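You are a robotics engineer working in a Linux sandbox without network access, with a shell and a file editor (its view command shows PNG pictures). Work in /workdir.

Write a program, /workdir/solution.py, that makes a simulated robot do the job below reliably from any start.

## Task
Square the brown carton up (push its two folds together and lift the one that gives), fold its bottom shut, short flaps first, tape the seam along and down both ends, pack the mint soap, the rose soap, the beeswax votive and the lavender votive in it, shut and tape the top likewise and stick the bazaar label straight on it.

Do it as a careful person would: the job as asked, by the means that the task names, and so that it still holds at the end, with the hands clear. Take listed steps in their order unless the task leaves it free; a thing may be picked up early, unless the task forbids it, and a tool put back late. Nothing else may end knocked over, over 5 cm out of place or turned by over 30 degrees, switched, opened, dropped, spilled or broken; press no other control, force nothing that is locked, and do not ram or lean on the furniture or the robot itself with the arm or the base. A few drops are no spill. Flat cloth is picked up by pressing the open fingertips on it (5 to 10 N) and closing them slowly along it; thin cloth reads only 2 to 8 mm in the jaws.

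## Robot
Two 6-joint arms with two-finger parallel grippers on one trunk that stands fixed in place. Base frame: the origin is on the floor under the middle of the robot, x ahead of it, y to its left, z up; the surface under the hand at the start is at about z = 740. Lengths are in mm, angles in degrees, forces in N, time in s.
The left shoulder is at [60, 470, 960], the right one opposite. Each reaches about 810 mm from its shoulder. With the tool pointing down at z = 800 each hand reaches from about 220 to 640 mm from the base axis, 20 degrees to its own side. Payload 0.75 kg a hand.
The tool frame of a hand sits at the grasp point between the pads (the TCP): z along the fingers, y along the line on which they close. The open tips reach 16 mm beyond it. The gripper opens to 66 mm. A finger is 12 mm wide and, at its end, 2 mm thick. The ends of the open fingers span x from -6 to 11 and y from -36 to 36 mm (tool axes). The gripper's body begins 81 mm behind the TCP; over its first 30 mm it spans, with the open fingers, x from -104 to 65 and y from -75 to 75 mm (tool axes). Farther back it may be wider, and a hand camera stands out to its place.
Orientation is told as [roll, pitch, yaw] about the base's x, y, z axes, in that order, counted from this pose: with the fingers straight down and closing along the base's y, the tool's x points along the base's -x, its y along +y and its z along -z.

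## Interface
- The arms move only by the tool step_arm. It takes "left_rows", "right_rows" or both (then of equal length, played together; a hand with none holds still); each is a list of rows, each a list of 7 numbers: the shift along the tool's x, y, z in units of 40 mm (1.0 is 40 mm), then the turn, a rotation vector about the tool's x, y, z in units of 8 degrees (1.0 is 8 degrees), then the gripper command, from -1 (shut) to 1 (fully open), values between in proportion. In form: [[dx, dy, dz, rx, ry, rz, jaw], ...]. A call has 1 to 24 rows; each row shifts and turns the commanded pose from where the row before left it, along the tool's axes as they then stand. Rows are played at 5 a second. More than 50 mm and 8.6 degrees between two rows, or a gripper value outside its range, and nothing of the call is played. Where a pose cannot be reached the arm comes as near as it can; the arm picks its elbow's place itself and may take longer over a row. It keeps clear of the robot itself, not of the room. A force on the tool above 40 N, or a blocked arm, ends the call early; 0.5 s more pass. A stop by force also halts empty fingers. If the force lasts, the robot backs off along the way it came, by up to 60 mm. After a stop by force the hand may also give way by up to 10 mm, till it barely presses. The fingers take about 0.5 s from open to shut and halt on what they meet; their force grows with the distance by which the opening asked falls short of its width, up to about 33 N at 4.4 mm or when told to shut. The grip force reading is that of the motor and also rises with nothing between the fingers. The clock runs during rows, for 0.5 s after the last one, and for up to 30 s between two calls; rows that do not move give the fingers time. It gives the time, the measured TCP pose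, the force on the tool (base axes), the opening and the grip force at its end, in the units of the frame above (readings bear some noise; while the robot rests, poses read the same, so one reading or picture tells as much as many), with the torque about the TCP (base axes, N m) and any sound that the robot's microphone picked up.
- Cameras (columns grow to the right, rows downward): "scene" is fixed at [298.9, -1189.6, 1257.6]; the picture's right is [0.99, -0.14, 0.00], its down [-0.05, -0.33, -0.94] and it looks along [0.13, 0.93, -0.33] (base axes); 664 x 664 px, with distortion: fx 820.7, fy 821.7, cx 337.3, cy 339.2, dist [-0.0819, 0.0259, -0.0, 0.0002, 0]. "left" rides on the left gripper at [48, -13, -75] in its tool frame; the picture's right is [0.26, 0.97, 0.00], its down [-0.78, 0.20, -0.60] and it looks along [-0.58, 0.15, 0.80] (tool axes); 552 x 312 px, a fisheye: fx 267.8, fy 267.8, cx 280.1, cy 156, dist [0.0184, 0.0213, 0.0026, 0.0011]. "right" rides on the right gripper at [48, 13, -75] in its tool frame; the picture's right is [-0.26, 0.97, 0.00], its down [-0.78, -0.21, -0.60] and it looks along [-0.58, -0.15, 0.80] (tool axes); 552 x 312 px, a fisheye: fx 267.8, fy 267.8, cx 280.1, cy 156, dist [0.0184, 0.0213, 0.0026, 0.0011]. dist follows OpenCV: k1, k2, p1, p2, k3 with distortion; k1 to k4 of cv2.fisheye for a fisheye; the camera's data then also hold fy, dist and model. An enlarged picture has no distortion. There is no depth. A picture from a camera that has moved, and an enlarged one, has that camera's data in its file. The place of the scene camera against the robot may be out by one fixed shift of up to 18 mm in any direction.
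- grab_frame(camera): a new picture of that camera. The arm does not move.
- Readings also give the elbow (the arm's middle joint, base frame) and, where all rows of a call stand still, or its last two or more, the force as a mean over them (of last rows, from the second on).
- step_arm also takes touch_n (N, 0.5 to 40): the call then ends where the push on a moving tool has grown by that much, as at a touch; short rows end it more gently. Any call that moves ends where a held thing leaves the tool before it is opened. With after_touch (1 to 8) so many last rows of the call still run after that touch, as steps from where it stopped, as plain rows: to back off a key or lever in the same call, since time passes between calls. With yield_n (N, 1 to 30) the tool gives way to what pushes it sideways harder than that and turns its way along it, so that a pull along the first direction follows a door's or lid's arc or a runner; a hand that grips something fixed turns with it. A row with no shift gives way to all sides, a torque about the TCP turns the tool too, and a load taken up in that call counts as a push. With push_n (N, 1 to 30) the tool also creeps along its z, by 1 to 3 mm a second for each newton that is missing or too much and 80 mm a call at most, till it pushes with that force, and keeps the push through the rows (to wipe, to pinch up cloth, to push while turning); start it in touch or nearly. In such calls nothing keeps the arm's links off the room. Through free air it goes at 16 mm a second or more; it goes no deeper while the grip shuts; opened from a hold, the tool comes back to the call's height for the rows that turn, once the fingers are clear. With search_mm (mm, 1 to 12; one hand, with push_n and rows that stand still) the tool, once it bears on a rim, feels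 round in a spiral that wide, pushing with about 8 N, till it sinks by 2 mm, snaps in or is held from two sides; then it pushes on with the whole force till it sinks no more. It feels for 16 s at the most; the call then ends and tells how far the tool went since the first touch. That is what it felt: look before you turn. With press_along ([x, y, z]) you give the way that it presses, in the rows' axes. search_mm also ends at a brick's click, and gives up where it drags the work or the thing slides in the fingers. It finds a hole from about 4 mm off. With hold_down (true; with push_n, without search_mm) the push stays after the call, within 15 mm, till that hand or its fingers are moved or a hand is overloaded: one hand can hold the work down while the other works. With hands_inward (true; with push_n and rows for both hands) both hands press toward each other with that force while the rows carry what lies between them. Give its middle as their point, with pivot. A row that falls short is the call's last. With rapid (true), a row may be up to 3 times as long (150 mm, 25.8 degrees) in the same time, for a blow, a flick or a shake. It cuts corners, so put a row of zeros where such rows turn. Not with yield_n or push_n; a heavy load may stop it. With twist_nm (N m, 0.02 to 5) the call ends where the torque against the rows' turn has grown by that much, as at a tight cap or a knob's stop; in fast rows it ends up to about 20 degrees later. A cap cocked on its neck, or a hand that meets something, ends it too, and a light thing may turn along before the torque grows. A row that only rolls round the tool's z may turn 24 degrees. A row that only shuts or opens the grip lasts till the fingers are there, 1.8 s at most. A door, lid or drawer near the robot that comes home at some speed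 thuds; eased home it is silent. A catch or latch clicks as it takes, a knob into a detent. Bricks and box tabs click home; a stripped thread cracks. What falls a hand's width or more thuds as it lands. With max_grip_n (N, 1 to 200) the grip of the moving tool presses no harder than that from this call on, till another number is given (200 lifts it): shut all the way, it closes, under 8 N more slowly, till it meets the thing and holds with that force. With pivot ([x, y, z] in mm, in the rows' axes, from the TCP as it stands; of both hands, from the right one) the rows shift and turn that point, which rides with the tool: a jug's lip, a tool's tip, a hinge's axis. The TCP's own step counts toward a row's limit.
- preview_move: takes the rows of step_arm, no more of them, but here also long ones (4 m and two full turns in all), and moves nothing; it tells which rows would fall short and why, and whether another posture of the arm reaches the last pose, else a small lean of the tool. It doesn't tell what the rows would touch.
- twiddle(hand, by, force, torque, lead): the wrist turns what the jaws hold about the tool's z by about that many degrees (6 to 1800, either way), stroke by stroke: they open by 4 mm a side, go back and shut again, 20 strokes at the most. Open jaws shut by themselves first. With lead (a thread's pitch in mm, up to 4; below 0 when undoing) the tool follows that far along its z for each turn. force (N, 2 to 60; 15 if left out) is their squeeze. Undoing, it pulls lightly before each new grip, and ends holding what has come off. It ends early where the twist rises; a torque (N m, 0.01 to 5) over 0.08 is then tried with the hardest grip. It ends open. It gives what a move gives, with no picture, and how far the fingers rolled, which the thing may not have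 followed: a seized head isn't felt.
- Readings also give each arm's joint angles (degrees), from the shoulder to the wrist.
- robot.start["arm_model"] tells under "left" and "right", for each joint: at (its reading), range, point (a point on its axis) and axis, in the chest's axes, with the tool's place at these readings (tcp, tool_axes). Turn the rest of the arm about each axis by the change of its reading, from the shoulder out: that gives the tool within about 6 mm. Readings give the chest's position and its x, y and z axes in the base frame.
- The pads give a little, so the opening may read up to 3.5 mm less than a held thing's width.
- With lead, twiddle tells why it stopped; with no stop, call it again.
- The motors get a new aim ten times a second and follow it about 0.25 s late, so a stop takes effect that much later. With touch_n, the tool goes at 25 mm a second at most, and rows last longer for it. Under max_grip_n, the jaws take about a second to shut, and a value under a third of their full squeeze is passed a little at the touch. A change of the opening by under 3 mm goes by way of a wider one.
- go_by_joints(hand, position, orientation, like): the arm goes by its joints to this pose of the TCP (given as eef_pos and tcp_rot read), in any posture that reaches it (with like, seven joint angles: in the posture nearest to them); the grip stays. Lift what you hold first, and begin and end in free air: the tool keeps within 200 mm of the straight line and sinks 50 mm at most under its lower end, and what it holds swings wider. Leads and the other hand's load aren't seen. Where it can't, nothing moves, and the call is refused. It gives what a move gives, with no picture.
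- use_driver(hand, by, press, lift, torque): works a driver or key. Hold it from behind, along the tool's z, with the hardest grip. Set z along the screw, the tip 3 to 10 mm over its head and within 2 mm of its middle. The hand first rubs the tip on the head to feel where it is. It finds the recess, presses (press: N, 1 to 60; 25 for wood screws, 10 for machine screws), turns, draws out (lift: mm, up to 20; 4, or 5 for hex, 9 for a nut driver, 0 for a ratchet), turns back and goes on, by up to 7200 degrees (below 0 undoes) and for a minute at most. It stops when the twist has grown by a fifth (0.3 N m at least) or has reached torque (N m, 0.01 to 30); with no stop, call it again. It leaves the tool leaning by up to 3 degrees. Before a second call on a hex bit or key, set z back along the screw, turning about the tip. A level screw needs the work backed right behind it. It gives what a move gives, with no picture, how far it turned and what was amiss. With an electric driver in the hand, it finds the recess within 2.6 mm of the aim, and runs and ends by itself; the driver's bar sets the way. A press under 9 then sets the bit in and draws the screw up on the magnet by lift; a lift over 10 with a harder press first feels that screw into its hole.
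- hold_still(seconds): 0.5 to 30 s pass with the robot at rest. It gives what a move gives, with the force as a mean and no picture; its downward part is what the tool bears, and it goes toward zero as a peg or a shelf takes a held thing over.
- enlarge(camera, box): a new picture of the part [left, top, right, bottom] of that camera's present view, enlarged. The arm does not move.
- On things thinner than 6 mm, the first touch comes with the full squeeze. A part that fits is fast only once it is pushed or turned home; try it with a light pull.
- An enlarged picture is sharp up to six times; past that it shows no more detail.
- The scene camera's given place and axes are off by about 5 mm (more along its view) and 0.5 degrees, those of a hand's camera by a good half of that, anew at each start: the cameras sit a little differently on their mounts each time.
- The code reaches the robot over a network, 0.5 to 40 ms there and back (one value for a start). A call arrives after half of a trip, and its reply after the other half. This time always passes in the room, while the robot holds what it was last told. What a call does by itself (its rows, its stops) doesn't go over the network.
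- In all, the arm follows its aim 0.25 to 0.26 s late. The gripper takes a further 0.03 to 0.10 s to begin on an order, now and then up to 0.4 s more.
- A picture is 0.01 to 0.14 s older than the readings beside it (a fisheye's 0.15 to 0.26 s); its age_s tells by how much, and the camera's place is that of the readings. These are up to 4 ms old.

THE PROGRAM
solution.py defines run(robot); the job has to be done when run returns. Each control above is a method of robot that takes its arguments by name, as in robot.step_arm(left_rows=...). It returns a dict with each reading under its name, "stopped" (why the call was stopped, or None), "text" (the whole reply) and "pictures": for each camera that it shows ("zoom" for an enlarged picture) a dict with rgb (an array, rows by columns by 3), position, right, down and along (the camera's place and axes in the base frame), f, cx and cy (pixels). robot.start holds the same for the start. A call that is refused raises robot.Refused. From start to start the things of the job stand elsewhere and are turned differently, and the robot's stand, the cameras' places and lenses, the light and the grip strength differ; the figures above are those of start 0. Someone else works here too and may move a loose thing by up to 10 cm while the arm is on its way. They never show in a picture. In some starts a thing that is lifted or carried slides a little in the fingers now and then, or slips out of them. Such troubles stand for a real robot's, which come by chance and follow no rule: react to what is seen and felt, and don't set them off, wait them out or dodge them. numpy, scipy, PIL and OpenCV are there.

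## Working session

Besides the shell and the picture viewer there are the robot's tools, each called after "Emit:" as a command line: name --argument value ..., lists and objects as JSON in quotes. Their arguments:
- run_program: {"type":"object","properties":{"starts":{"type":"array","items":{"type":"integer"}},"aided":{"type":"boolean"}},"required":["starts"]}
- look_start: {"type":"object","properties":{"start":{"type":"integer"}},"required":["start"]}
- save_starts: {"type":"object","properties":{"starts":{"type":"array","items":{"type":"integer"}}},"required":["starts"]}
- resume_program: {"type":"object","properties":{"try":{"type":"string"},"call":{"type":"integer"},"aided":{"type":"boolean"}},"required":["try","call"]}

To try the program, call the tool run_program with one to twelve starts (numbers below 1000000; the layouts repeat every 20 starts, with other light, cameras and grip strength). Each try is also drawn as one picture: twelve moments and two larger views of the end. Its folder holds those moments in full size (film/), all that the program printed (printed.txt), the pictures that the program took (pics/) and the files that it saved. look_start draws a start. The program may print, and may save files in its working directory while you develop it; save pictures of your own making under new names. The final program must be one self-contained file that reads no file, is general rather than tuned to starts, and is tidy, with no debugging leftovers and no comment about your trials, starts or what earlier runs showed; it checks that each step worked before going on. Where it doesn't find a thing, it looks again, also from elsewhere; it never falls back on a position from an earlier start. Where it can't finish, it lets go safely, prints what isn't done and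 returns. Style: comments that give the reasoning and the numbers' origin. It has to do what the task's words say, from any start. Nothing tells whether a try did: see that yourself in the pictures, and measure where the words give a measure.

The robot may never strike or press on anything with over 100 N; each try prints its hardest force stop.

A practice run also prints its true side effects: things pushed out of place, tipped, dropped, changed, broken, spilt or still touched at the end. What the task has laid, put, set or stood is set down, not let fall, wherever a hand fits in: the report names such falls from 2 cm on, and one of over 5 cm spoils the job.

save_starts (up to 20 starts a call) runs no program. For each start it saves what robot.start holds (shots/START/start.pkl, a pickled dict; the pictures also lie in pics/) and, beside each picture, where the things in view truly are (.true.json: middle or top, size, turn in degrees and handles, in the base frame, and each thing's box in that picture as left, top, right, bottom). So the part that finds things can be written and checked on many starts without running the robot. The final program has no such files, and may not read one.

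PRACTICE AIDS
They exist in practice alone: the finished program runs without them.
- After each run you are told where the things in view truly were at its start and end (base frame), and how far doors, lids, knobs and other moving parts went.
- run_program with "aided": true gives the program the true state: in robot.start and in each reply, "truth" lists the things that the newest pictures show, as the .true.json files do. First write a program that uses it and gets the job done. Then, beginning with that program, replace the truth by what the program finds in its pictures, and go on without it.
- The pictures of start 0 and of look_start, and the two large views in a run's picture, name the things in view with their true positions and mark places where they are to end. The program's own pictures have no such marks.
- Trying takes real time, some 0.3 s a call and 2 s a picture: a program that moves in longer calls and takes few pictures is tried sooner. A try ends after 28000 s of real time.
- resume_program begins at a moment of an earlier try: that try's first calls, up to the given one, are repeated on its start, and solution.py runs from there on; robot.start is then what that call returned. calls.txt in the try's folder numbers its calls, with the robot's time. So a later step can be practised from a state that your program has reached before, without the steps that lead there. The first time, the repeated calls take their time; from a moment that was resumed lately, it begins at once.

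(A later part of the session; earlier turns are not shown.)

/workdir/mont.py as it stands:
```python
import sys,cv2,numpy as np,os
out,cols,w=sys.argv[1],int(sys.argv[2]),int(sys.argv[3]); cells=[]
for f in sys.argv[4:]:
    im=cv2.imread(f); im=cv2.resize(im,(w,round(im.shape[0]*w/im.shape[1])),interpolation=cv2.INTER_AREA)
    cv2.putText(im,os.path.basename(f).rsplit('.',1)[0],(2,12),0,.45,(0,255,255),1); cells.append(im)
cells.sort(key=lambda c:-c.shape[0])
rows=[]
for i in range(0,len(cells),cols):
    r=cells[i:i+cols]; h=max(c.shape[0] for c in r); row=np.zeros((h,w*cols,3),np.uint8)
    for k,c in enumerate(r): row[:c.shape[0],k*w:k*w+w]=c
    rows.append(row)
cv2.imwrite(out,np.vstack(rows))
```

View /workdir/pics/a.png

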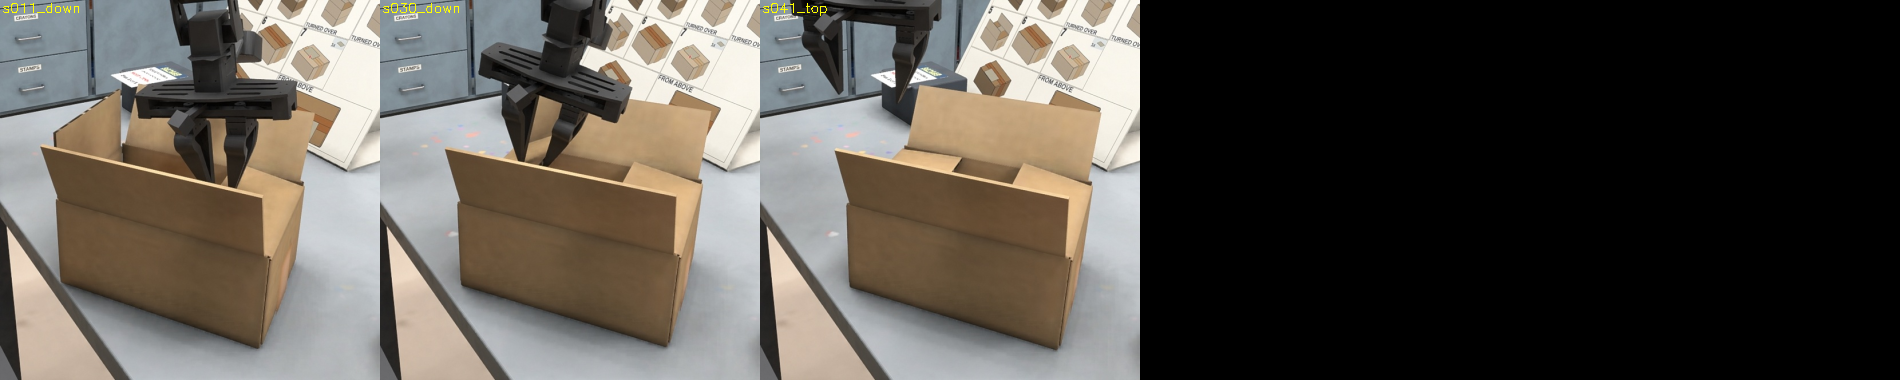

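```bash
cd /workdir && wc -l src/*.py *.py && cat mk.sh last.sh
```

```text
    68 src/box.py
    43 src/cam.py
    64 src/dev.py
    75 src/dev0.py
   110 src/kin.py
   271 src/mot.py
    98 src/room.py
    17 an.py
    44 dry.py
     7 exp.py
   173 fl.py
    31 fp.py
    19 gunx.py
    27 lay.py
    12 mont.py
    88 pk.py
  1096 solution.py
    77 sq.py
    47 tp.py
    23 ut.py
  2390 total
#!/bin/bash
cat src/kin.py src/cam.py src/room.py src/mot.py src/box.py src/dev.py "$@" > solution.py; python3 -m py_compile solution.py && echo ok
#!/bin/bash
rm -f pics/a.png; D=$(ls -d runs/* | tail -1); date +%H:%M; echo $D $(tail -1 $D/calls.txt | cut -c1-40); cat $D/log.txt; grep -A30 Traceback $D/printed.txt | tail -5
ls $D/s*.jpg >/dev/null 2>&1 && python3 mont.py pics/a.png ${1:-4} ${2:-480} $D/s*.jpg
```

```bash
cd /workdir && cat src/kin.py src/cam.py src/room.py
```

```text
import math
import re
from collections import namedtuple
import numpy as np
import cv2
from scipy.spatial.transform import Rotation as Rot

X, Y, Z = np.eye(3)
DOWN = np.diag([-1.0, 1.0, -1.0])      # the tool's axes at roll = pitch = yaw = 0
SIDE = {"left": 1.0, "right": -1.0}


def vec(*a):
    return np.array(a, float)


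def unit(v):
    v = np.asarray(v, float)
    return v / np.linalg.norm(v)


def turn(axis, deg):
    return Rot.from_rotvec(unit(axis) * math.radians(deg)).as_matrix()


def rotvec(R):
    return np.degrees(Rot.from_matrix(R).as_rotvec())


def from_rotvec(v):
    return Rot.from_rotvec(np.radians(v)).as_matrix()


def from_rpy(rpy):
    return Rot.from_euler("xyz", rpy, degrees=True).as_matrix() @ DOWN


def to_rpy(R):
    return Rot.from_matrix(R @ DOWN).as_euler("xyz", degrees=True)


def heading(deg):
    return vec(math.cos(math.radians(deg)), math.sin(math.radians(deg)), 0)


def azimuth(v):
    return math.degrees(math.atan2(v[1], v[0]))


def wrap(deg, period=360.0):
    return (deg + period / 2) % period - period / 2


def aim(az, lean, roll=0.0):
    """Tool axes with the fingers leaning from straight down toward azimuth az, then rolled."""
    return turn(Z, az) @ turn(Y, -lean) @ DOWN @ turn(Z, roll)


def blend(R0, R1, t):
    return R0 @ from_rotvec(rotvec(R0.T @ R1) * t)


def axes(z, y):
    """Tool axes from the fingers' direction and, as near as can be, the closing line."""
    z = unit(z)
    y = unit(y - z * np.dot(y, z))
    return np.column_stack([np.cross(y, z), y, z])


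# Link lengths and joint ranges as arm_model gives them.
UPPER, UPPER_BEND, FORE, HAND = math.hypot(60, 300), math.degrees(math.atan2(60, 300)), 300.0, 199.8
Q_LOW, Q_HIGH = vec(-175, -104, 2, -175, -105, -175), vec(175, 70, 178, 175, 126, 175)


def shoulder(hand):
    return vec(60, 470 * SIDE[hand], 960)


def links(hand, q):
    """Points on, and directions of, the six joint axes; and the tool's pose."""
    s = -SIDE[hand]
    R1 = turn(Z, s * q[0])
    R2 = R1 @ turn(Y, q[1])
    elbow = shoulder(hand) + R2 @ vec(60, 0, 300)
    R3 = R2 @ turn(Y, q[2] - 90)
    wrist = elbow + R3 @ X * FORE
    R4 = R3 @ turn(X, s * q[3])
    R5 = R4 @ turn(Y, q[4])
    R = R5 @ turn(X, s * q[5]) @ turn(Y, -90) @ DOWN
    points = np.array([shoulder(hand), shoulder(hand), elbow, wrist, wrist, wrist])
    dirs = np.array([s * Z, R1 @ Y, R1 @ Y, s * R3 @ X, R4 @ Y, s * R5 @ X])
    return points, dirs, wrist + R[:, 2] * HAND, R


def postures(hand, p, R):
    """Joint angles (elbow up, both ways of the wrist) for a tool pose; none if out of reach."""
    s = -SIDE[hand]
    w = p - R[:, 2] * HAND - shoulder(hand)
    d = np.linalg.norm(w)
    if not 60 < d < UPPER + FORE:
        return []
    rise = math.degrees(math.atan2(w[2], math.hypot(w[0], w[1])))
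    at_shoulder = math.degrees(math.acos((UPPER ** 2 + d * d - FORE ** 2) / (2 * UPPER * d)))
    at_elbow = math.degrees(math.acos((UPPER ** 2 + FORE ** 2 - d * d) / (2 * UPPER * FORE)))
    q1, q2, q3 = azimuth(w), 90 - rise - at_shoulder - UPPER_BEND, 180 - at_elbow + UPPER_BEND
    M = (turn(Z, q1) @ turn(Y, q2 + q3 - 90)).T @ R @ DOWN @ turn(Y, 90)
    b = math.degrees(math.acos(np.clip(M[0, 0], -1, 1)))
    a, c = math.degrees(math.atan2(M[1, 0], -M[2, 0])), math.degrees(math.atan2(M[0, 1], M[0, 2]))
    return [vec(s * q1, q2, q3, s * a, b, s * c),
            vec(s * q1, q2, q3, s * wrap(a + 180), -b, s * wrap(c + 180))]


class View:
    """A picture with its camera: turns points of the base frame into pixels and pixels into rays."""

    def __init__(self, pic):
        self.rgb = np.ascontiguousarray(pic["rgb"])
        self.p = np.array(pic["position"], float)
        u, _, vt = np.linalg.svd(np.column_stack([pic["right"], pic["down"], pic["along"]]))
        self.R = u @ vt
        self.f = vec(pic["f"], pic.get("fy") or pic["f"])
        self.c = vec(pic["cx"], pic["cy"])
        self.model = pic.get("model")
        self.k = np.array(pic["dist"], float) if self.model else np.zeros(5)

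    def _bend(self, a):
        k, a2 = self.k, a * a
        if self.model == "fisheye":
            return a * (1 + a2 * (k[0] + a2 * (k[1] + a2 * (k[2] + a2 * k[3]))))
        return a * (1 + a2 * (k[0] + a2 * (k[1] + a2 * k[4])))

    def pixels(self, points):
        c = (np.asarray(points, float) - self.p) @ self.R
        r = np.maximum(np.hypot(c[..., 0], c[..., 1]), 1e-9)
        if self.model == "fisheye":
            a = np.minimum(np.arctan2(r, c[..., 2]), 1.5)
        else:
            a = np.minimum(r / np.maximum(c[..., 2], 1e-6), 1.2 if self.model else 50)
        return c[..., :2] * (self._bend(a) / r)[..., None] * self.f + self.c

    def rays(self, pixels):
        m = (np.asarray(pixels, float) - self.c) / self.f
        r = np.maximum(np.hypot(m[..., 0], m[..., 1]), 1e-9)
        a = r.copy()
        for _ in range(8):
            a -= (self._bend(a) - r) * 1e-4 / (self._bend(a + 1e-4) - self._bend(a))
        if self.model != "fisheye":
            a = np.arctan(a)
        return np.concatenate([m * (np.sin(a) / r)[..., None], np.cos(a)[..., None]], -1) @ self.R.T

    def on_level(self, pixels, z):
        d = self.rays(pixels)
        return self.p + d * ((z - self.p[2]) / np.minimum(d[..., 2], -1e-3))[..., None]


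Box = namedtuple("Box", "p R half")
TABLE_Z = 740.0


def block(centre, yaw, size):
    return Box(np.array(centre, float), turn(Z, yaw), np.array(size, float) / 2)


def hand_balls(hand, jaw):
    """Balls (x, y, z, radius) in the tool's frame that cover the hand."""
    balls = [(48, -13 * SIDE[hand], -75, 18), (-55, 0, -128, 20), (-92, 9, -114, 21), (-92, -9, -114, 21),
             (0, 0, -130, 35), (0, 0, -165, 33), (0, 0, -200, 38)]
    for s in (-1, 1):
        y = jaw / 2
        balls += [(2, s * (y + 1), 10, 6), (2, s * (y + 4), -6, 11), (0, s * (y + 5), -72, 16)]
        for x in (-1, 1):
            balls += [(7 * x, s * (y + 10), -28, 12), (16 * x, s * (y + 13), -52, 14),
                      (18 * x, s * 20, -96, 18), (12 * x, s * 58, -96, 18)]
    return np.array(balls, float)


def spins(axis, deg):
    return Rot.from_rotvec(np.radians(deg)[:, None] * axis).as_matrix()


def arm_balls(hand, qs, carried):
    """Centres and radii of the balls round an arm and what it carries, for many postures at once."""
    qs, s = np.atleast_2d(qs), -SIDE[hand]
    R1 = spins(Z, s * qs[:, 0])
    elbow = shoulder(hand) + R1 @ spins(Y, qs[:, 1]) @ vec(60, 0, 300)
    R3 = R1 @ spins(Y, qs[:, 1] + qs[:, 2] - 90)
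    wrist = elbow + R3[:, :, 0] * FORE
    R = R3 @ spins(X, s * qs[:, 3]) @ spins(Y, qs[:, 4]) @ spins(X, s * qs[:, 5]) @ turn(Y, -90) @ DOWN
    on_hand = (wrist + R[:, :, 2] * HAND)[:, None] + carried[:, :3] @ R.transpose(0, 2, 1)
    on_arm = np.stack([elbow + (wrist - elbow) * t for t in np.arange(0, 0.9, 1 / 7)], 1)
    return np.concatenate([on_hand, on_arm], 1), np.concatenate([carried[:, 3], np.full(7, 36.0)])


def box_gaps(box, points):
    d = np.abs((points - box.p) @ box.R) - box.half
    return np.linalg.norm(np.maximum(d, 0), axis=-1) + np.minimum(d.max(-1), 0)


class Room(dict):
    """The things to keep clear of, as boxes by name."""

    def __init__(self):
        super().__init__(table=block((600, 0, TABLE_Z - 200), 0, (2000, 3000, 400)),
                         stand=block((-128, 0, 633), 0, (600, 1400, 400)))

    def gaps(self, hand, qs, carried, other=None, skip=()):
        """The least gap to each thing (and to the other arm's balls), for each posture."""
        points, radii = arm_balls(hand, qs, carried)
        found = {name: (box_gaps(box, points) - radii).min(1) for name, box in self.items()
                 if not name.startswith(tuple(skip))}
        if other is not None:
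            apart = np.linalg.norm(points[:, :, None] - other[0], axis=-1) - radii[:, None] - other[1]
            found["other arm"] = apart.min((1, 2))
        return found

    def route(self, hand, start, goal, carried, other, margin=28.0):
        """Postures to pass through from start to goal with that margin, which dwindles only near the ends."""
        weight = vec(1, 1, 0.8, 0.3, 0.45, 0.25)
        ends = np.array([start, goal])
        at_ends = np.array(list(self.gaps(hand, ends, carried, other).values()))
        end_points = arm_balls(hand, ends, carried)[0]

        def free(qs):
            gaps = np.array(list(self.gaps(hand, qs, carried, other).values()))
            away = np.linalg.norm(arm_balls(hand, qs, carried)[0][:, None] - end_points, axis=-1).max(-1)
            return np.all(gaps >= np.minimum(margin, (at_ends[:, None] - 3 + 0.15 * away).min(-1)), axis=0)

        def length(*qs):
            return sum(np.linalg.norm((b - a) * weight) for a, b in zip(qs, qs[1:]))

        def joined(a, b):
            return free(np.linspace(a, b, int(length(a, b) / 1.5) + 2)).all()

        if joined(start, goal):
            return [goal]
        rng = np.random.default_rng(0)
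        for spread in (10, 20, 35):
            vias = start + (goal - start) * rng.uniform(-0.1, 1.1, (300, 1)).clip(0, 1)
            vias = np.clip(vias + rng.normal(0, spread, (300, 6)), Q_LOW + 5, Q_HIGH - 5)
            vias = sorted(vias[free(vias)], key=lambda q: length(start, q, goal))[:80]
            firsts, lasts = [], []
            for q in vias:
                reached, leads_on = joined(start, q), joined(q, goal)
                if reached and leads_on:
                    return [q, goal]
                firsts += [q] * int(reached)
                lasts += [q] * int(leads_on)
            for a, b in sorted(((a, b) for a in firsts for b in lasts), key=lambda w: length(start, *w, goal))[:80]:
                if joined(a, b):
                    return [a, b, goal]
        return None
```

```bash
cd /workdir && cat src/mot.py src/box.py src/dev.py
```

```text
class Trouble(Exception):
    """A step that cannot go on; the message tells what was seen or felt."""


# Half the dead band of each joint in degrees: how far friction lets it trail its command.
DEAD_BAND = vec(0.14, 0.62, 0.4, 0.2, 0.22, 0.2)
SAG = vec(0, -0.8, -0.42, 0, 0, 0)      # and what the arm's own weight adds to that
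STIFF = vec(72, 330, 280, 40, 80, 20)      # each joint's stiffness, N m a radian
ROW_MM, ROW_DEG = 36.0, 6.2          # a row's limits (50 mm, 8.6 degrees), less room for that lead
OPEN, SHUT = 66.0, 0.0
Row = namedtuple("Row", "p R jaw push q", defaults=(None, None))


def nearest_posture(hand, p, R, q):
    found = [a for a in postures(hand, p, R) if np.all(a > Q_LOW + 1) and np.all(a < Q_HIGH - 1)]
    return min(found, key=lambda a: np.abs(a - q).sum()) if found else None


def between(poses, mm=40.0, deg=8.0):
    """The poses with others filled in along the straight legs."""
    out = [poses[0]]
    for (p0, R0), (p1, R1) in zip(poses, poses[1:]):
        n = math.ceil(max(np.linalg.norm(p1 - p0) / mm, np.linalg.norm(rotvec(R0.T @ R1)) / deg, 0.1))
        out += [(p0 + (p1 - p0) * k / n, blend(R0, R1, k / n)) for k in range(1, n + 1)]
    return out


def best_posture(hand, poses):
    """(strain, first posture) of the easier way of the wrist through the poses; strain is inf if neither does."""
    best, dense = (math.inf, None), between(poses)
    for first in postures(hand, *dense[0]):
        q, strain = first, 0.0
        for p, R in dense:
            new = min(postures(hand, p, R), key=lambda a: np.abs(a - q).sum(), default=None)
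            if new is None or np.abs(new - q).max() > 40 or np.any((new < Q_LOW + 4) | (new > Q_HIGH - 4)):
                break
            q = new
            # A stretched elbow and a straight wrist are where the arm follows worst.
            strain = max(strain, (45 - q[2]) / 15, (28 - abs(q[4])) / 15, 0.2 * (q[4] < 0))
        else:
            best = min(best, (strain, first), key=lambda a: a[0])
    return best


class Arm:
    """What one arm was last told: the wanted pose, and the command that leads it by the friction."""

    def __init__(self, hand, reply):
        self.hand = hand
        self.bias = SAG.copy()
        self.push = np.zeros(3)
        self.load = np.zeros((0, 4))
        self.jaw = min(OPEN, reply[hand + "_opening"])
        self.read(reply)
        self.restart(*self.neutral())

    def neutral(self):
        """The command that would hold the tool where it stands."""
        q = nearest_posture(self.hand, self.at, self.axes, self.joints)
        return links(self.hand, (self.joints if q is None else q) + self.bias)[2:]

    def read(self, reply):
        h = self.hand
        self.at, self.axes = np.array(reply[h + "_eef_pos"], float), from_rpy(reply[h + "_tcp_rot"])
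        self.joints = np.delete(np.array(reply[h + "_joint angles"], float), 2)
        self.force = np.array(reply.get(h + "_mean force", reply[h + "_wrist_force"]), float)
        self.opening = reply[h + "_opening"]

    def restart(self, p, R):
        """The command is known to be this pose; what is wanted is where the tool stands."""
        self.sent = (np.array(p, float), R)
        self.p, self.R, self.q = self.at.copy(), self.axes.copy(), self.joints.copy()
        q = nearest_posture(self.hand, *self.sent, self.joints)
        self.lead = np.zeros(6) if q is None else np.clip((q - self.joints - self.bias) / DEAD_BAND, -1, 1)

    def resync(self):
        """After a move through free air: the command must be the one that leaves the tool here."""
        q = nearest_posture(self.hand, self.at, self.axes, self.joints)
        self.p, self.R, self.q = self.at.copy(), self.axes.copy(), self.joints.copy() if q is None else q
        self.sent = links(self.hand, self.q + self.bias + self.lead * DEAD_BAND)[2:]

    def plan(self, way, speed, spin):
        """Straight legs through the waypoints (p, R, jaw), each of which may be None, as rows."""
        p0, R0, jaw, rows = self.p, self.R, self.jaw, []
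        for w in way:
            p, R, j = (*w, None, None)[:3]
            p, R = p0 if p is None else np.array(p, float), R0 if R is None else R
            jaw = jaw if j is None else j
            v = rotvec(R0.T @ R)
            n = max(1, math.ceil(np.linalg.norm(p - p0) / min(ROW_MM, speed / 5) - 1e-6),
                    math.ceil(np.linalg.norm(v) / min(ROW_DEG, spin / 5) - 1e-6))
            rows += [Row(p0 + (p - p0) * k / n, R0 @ from_rotvec(v * k / n), jaw) for k in range(1, n + 1)]
            p0, R0 = p, R
        return rows

    def balls(self, jaw=None):
        width = max(self.jaw, self.opening) if jaw is None else jaw
        return np.vstack([hand_balls(self.hand, width), self.load])

    def glide(self, start, goal, jaw, speed, spin):
        """Rows that turn all joints evenly to a posture, which also passes the wrist's dead point."""
        poses = [links(self.hand, start + (goal - start) * t)[2:] for t in np.linspace(0, 1, 41)]
        cost = [max(np.linalg.norm(b[0] - a[0]) / min(ROW_MM, speed / 5),
                    np.linalg.norm(rotvec(a[1].T @ b[1])) / min(ROW_DEG, spin / 5),
                    np.abs(goal - start).max() / 40 / 12, 1e-6) for a, b in zip(poses, poses[1:])]
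        total = np.concatenate([[0], np.cumsum(cost)])
        ts = np.interp(np.linspace(0, total[-1], math.ceil(total[-1]) + 1)[1:], total, np.linspace(0, 1, 41))
        return [Row(*links(self.hand, q)[2:], jaw, q=q) for q in (start + (goal - start) * t for t in ts)]

    def commands(self, rows):
        """Each wanted pose with the command for it, or Trouble where the arm cannot follow."""
        q0, lead, out = self.q, self.lead, []
        for p, R, jaw, push, q in rows:
            push = self.push if push is None else push
            q = nearest_posture(self.hand, p, R, q0) if q is None else q
            if q is None or np.abs(q - q0).max() > 45:
                raise Trouble(f"the {self.hand} arm cannot reach {np.round(p)} that way")
            lead = np.clip(lead + (q - q0) / 0.12, -1, 1)
            points, dirs = links(self.hand, q)[:2]
            load = np.degrees(np.cross(dirs, p - points) @ push / 1000 / STIFF)
            out.append(dict(p=p, R=R, q=q, jaw=jaw, lead=lead, push=push,
                            sent=links(self.hand, q + self.bias + lead * DEAD_BAND + load)[2:]))
            q0 = q
        return out

    def rows(self, steps):
        (p0, R0), out = self.sent, []
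        for s in steps:
            p, R = s["sent"]
            shift, spin = R0.T @ (p - p0), rotvec(R0.T @ R)
            shift *= min(1, 49.5 / max(np.linalg.norm(shift), 1e-9))
            spin *= min(1, 8.5 / max(np.linalg.norm(spin), 1e-9))
            p0, R0 = s["sent"] = p0 + R0 @ shift, R0 @ from_rotvec(spin)
            out.append([float(a) for a in (*shift / 40, *spin / 8, np.clip(s["jaw"] / 33 - 1, -1, 1))])
        return out

    def played(self, steps, stop):
        last = steps[-1]
        if not stop:
            self.p, self.R, self.q, self.lead, self.sent = (last[k] for k in ("p", "R", "q", "lead", "sent"))
            self.jaw, self.push = last["jaw"], last["push"]
            return
        row = re.search(r"row (\d+)", stop)
        k = min(int(row.group(1)), len(steps)) - 1 if row else len(steps) - 1
        self.jaw = steps[k]["jaw"]
        if "measured one" in stop:
            return self.restart(*self.neutral())
        (p0, R0), (p1, R1) = self.sent if k == 0 else steps[k - 1]["sent"], steps[k]["sent"]
        d = p1 - p0
        t = np.dot(self.neutral()[0] - p0, d) / np.dot(d, d) if np.dot(d, d) > 0.01 else 1.0
        self.restart(p0 + d * t, R0 @ from_rotvec(rotvec(R0.T @ R1) * np.clip(t, 0, 1)))


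class Body:
    """The robot's calls, with both arms' poses kept in the base frame."""

    def __init__(self, robot):
        self.robot = robot
        self.room = Room()
        self.arms = {h: Arm(h, robot.start) for h in SIDE}
        self.left, self.right = self.arms["left"], self.arms["right"]

    def call(self, name, **arguments):
        reply = getattr(self.robot, name)(**arguments)
        if "left_eef_pos" in reply:
            for arm in self.arms.values():
                arm.read(reply)
        return reply

    def play(self, rows, **options):
        """Plays wanted poses, row by row, for one hand or both. Returns why it stopped, if it did."""
        n = max(map(len, rows.values()))
        steps = {h: self.arms[h].commands(r + r[-1:] * (n - len(r))) for h, r in rows.items()}
        for i in range(0, n, 24):
            part = {h: s[i:i + 24] for h, s in steps.items()}
            lists = {h + "_rows": self.arms[h].rows(s) for h, s in part.items()}
            stop = self.call("step_arm", **lists, **options)["stopped"]
            for h, s in part.items():
                self.arms[h].played(s, stop)
            if stop:
                return stop
        return None

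    def move(self, hand, *way, speed=150.0, spin=31.0, **options):
        return self.play({hand: self.arms[hand].plan(way, speed, spin)}, **options)

    def move_both(self, left, right, speed=150.0, spin=31.0, **options):
        return self.play({"left": self.left.plan(left, speed, spin),
                          "right": self.right.plan(right, speed, spin)}, **options)

    def other(self, hand):
        arm = self.left if hand == "right" else self.right
        points, radii = arm_balls(arm.hand, arm.q, arm.balls())
        return points[0], radii

    def go(self, hand, p, R, jaw=None, like=None, speed=180.0, spin=31.0):
        """Goes to a pose through free air, round what stands in the room."""
        arm = self.arms[hand]
        jaw = arm.jaw if jaw is None else jaw
        q = nearest_posture(hand, np.array(p, float), R, arm.q if like is None else like)
        way = q is not None and self.room.route(hand, arm.q, q, arm.balls(max(jaw, arm.opening)), self.other(hand))
        if not way:
            raise Trouble(f"the {hand} arm finds no way to {np.round(p)}")
        legs = zip([arm.q] + way, way)
        stop = self.play({hand: [row for a, b in legs for row in arm.glide(a, b, jaw, speed, spin)]})
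        if not stop and np.linalg.norm(arm.at - arm.p) > 3:
            arm.resync()
        return stop

    def swing(self, hand, p, R, like=None):
        """Goes by the joints, which also makes the command known exactly."""
        arm = self.arms[hand]
        q = nearest_posture(hand, np.array(p, float), R, arm.q if like is None else like)
        if q is None:
            raise Trouble(f"the {hand} arm cannot reach {np.round(p)}")
        stop = self.call("go_by_joints", hand=hand, position=[float(a) for a in p],
                         orientation=[float(a) for a in to_rpy(R)],
                         like=[float(a) for a in np.insert(q, 2, 0)])["stopped"]
        if stop:
            arm.restart(*arm.neutral())
        else:
            arm.restart(p, R)
            arm.p, arm.R, arm.q = np.array(p, float), R, q
        return stop

    def settle(self, *hands, within=1.5):
        """In free air: takes out what is left between the wanted pose and the readings."""
        for _ in range(3):
            rows = {}
            for arm in (self.arms[h] for h in hands):
                if np.linalg.norm(arm.p - arm.at) > within:
                    error = arm.q - arm.joints
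                    off = np.abs(error) > 0.12
                    # Only a joint that was pulled the right way and fell short shows a lasting load.
                    arm.bias += np.where(off & (arm.lead * error > 0), np.clip(error, -1, 1), 0)
                    arm.lead = np.where(off, np.sign(error), arm.lead)
                    rows[arm.hand] = [Row(arm.p, arm.R, arm.jaw)]
            if not rows:
                return
            self.play(rows)

    def feel(self, ways, reach, step=3.0, lag=3.5):
        """Steps each hand along its way till it is held up; returns the hands that were.

        Friction makes the force reading jump by 10 N in free air, so a touch is told by the tool
        falling behind its command instead. A hand that touches is left pressing by about lag mm.
        """
        going, held, free = dict(ways), set(), {h: [] for h in ways}
        for _ in range(math.ceil(reach / step)):
            before = {h: self.arms[h].at.copy() for h in going}
            if self.play({h: [Row(self.arms[h].p + d * step, self.arms[h].R, self.arms[h].jaw)]
                          for h, d in going.items()}):
                return held | set(going)
            for h, d in list(going.items()):
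                arm = self.arms[h]
                behind = np.dot(arm.p - arm.at, d)
                if np.dot(arm.at - before[h], d) > 0.45 * step:
                    free[h].append(behind)
                elif behind > lag + np.median(free[h][-3:] or [7.0]):
                    held.add(h)
                    del going[h]
            if not going:
                break
        return held

    def look(self, camera="scene", box=None):
        if box is None:
            return View(self.call("grab_frame", camera=camera)["pictures"][camera])
        return View(self.call("enlarge", camera=camera, box=[int(a) for a in box])["pictures"]["zoom"])


def sind(deg):
    return math.sin(math.radians(deg))


def cosd(deg):
    return math.cos(math.radians(deg))


def tcp(tip, R):
    """The tool's place when the fingertips' middle is at tip."""
    return tip - R[:, 2] * 16


LONG, WIDE, WALL, FLAP, BOARD = 220.0, 150.0, 101.0, 75.0, 3.4


class Carton:
    """The standing carton. Side k faces heading(yaw + 90 k): the even ones are the ends, with the short flaps."""

    def __init__(self, p, yaw, rim):
        self.p, self.yaw, self.rim = vec(p[0], p[1], 0), yaw, rim
        self.folds = [0.0] * 4       # each upper flap's angle from upright, inward

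    def out(self, k):
        return heading(self.yaw + 90 * k)

    def hinge(self, k):
        return self.p + self.out(k) * (WIDE if k % 2 else LONG) / 2 + Z * (self.rim - (0 if k % 2 else BOARD))

    def on_flap(self, k, angle, r):
        """The point on the outer face of a flap at r from its hinge."""
        o = self.out(k)
        return self.hinge(k) + r * (Z * cosd(angle) - o * sind(angle)) + BOARD * (o * cosd(angle) + Z * sind(angle))

    def flap_box(self, k, angle):
        R = turn(Z, self.yaw + 90 * k) @ turn(Y, -angle)
        return Box(self.hinge(k) + R @ vec(BOARD / 2, 0, FLAP / 2), R, vec(BOARD, LONG if k % 2 else WIDE, FLAP) / 2)

    def boxes(self):
        found = {f"carton flap {k}": self.flap_box(k, self.folds[k]) for k in range(4)}
        for k in range(4):
            centre = self.hinge(k) * vec(1, 1, 0) + Z * (self.rim + TABLE_Z) / 2
            found[f"carton wall {k}"] = block(centre, self.yaw + 90 * k,
                                              (2 * BOARD, LONG if k % 2 else WIDE, self.rim - TABLE_Z))
        return found


def follow(hand, poses, q):
    """The postures along the poses from q on."""
    qs = []
    for p, R in between(poses):
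        q = min(postures(hand, p, R), key=lambda a: np.abs(a - q).sum())
        qs.append(q)
    return np.array(qs)


def pick(body, hand, ways, jaw=SHUT, skip=(), enough=25.0, other=None):
    """Of several (poses, merit), the one the arm follows best and with most room: (worth, gap, poses, posture)."""
    best = (-math.inf, -math.inf, None, None)
    for poses, merit in ways:
        strain, q = best_posture(hand, poses)
        if q is not None and merit + enough - 20 * strain > best[0]:
            gaps = body.room.gaps(hand, follow(hand, poses, q), body.arms[hand].balls(jaw), other, skip)
            gap = min(g.min() for g in gaps.values())
            best = max(best, (merit + min(gap, enough) - 20 * strain, gap, poses, q), key=lambda a: a[0])
    return best


import pickle
np.set_printoptions(suppress=True, linewidth=200, precision=1)
LOG = open('log.txt', 'w')
def log(*a): print(*a, file=LOG, flush=True)
class Dev(Body):
    def __init__(s, robot):
        s.n = 0; s.truth = {}; s.r = robot.start; s.fresh=set()
        for t in robot.start.get('truth') or []: s.truth[t['name']] = t
        s.scene = View(robot.start['pictures']['scene']) if 'scene' in robot.start.get('pictures', {}) else None
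        super().__init__(robot)
        for h,a in s.arms.items():
            if robot.start[h+'_gripper_force']>5 and a.opening<60: a.jaw=0
    def call(s, name, **k):
        s.n += 1
        r = super().call(name, **k)
        if 'left_eef_pos' in r: s.r = r
        pickle.dump((s.n,name,k,{a:x for a,x in r.items() if a not in('pictures','arm_model')}),REC); REC.flush()
        if r.get('pictures'): s.fresh=set(t['name'] for t in r.get('truth') or [])
        for t in r.get('truth') or []: s.truth[t['name']] = t
        if r.get('stopped'): log(f'  [{s.n}] STOP', r['stopped'][:75], s.left.at if 'left_rows' in k else '', s.right.at if 'right_rows' in k else '')
        for l in r['text'].split('\n'):
            if any(w in l for w in ('sound', 'heard', 'microphone', 'short')): log(f'  [{s.n}]', l[:200])
        return r
    def feel(s, ways, *a, **k):
        s.trace = {h: [] for h in ways}; s.ways = ways
        r = super().feel(ways, *a, **k)
        for h in ways: log(f'[{s.n}] feel', h, h in r, s.arms[h].at, 'lag', np.array(s.trace[h]), 'F', s.arms[h].force)
        s.trace = None
        return r
    trace = None
    def play(s, rows, **k):
        r = super().play(rows, **k)
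        if s.trace:
            for h in rows:
                if h in s.trace: s.trace[h].append(np.dot(s.arms[h].p - s.arms[h].at, s.ways[h]))
        return r
    def show(s, tag='', hands=SIDE):
        for h in hands:
            a = s.arms[h]
            log(f"[{s.n}] {tag} {h[0]} p={a.at} e={a.at - a.p} F={a.force} o={a.opening} q={a.joints.round(0).astype(int)}")
    def snap(s, name, centre=None, half=230, cam='scene'):
        if cam == 'scene' and centre is not None:
            if s.scene is None: s.scene = s.look()
            c = s.scene.pixels(centre); r = s.scene.f[0] * half / np.linalg.norm(s.scene.p - centre)
            r = min(r, 331); c = np.clip(c, r, 663 - r)
            v = s.look('scene', [c[0] - r, c[1] - r, c[0] + r, c[1] + r])
        else:
            v = s.look(cam)
        cv2.imwrite(f's{s.n:03d}_{name}.jpg', v.rgb[..., ::-1])
        return v
    def carton(s, tag=''):
        c = s.truth.get('brown carton')
        short = lambda n: ''.join(w[0] for w in n.split()[2:])
        log(f'[{s.n}] {tag}', ' '.join(f"{short(n)}={t['now']:.0f}" for n, t in sorted(s.truth.items()) if 'now' in t and n in s.fresh),
            (c['centre'], c['yaw'], c['tilt']) if c and 'brown carton' in s.fresh else '')
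    def world(s, carton=True):
        """obstacles from the truth"""
        for n,t in s.truth.items():
            if 'size' in t and 'centre' in t and 'carton' not in n and 'gun' not in n: s.room[n]=block(t['centre'],t['yaw'],np.maximum(t['size'],4))
        if 'red tape gun' in s.truth and s.truth['red tape gun']['centre'][2]<790:
            t=s.truth['red tape gun']; s.room['gun']=block(t['centre'],t['yaw'],(307,125,58))
REC=open('rec.pkl','wb')
```

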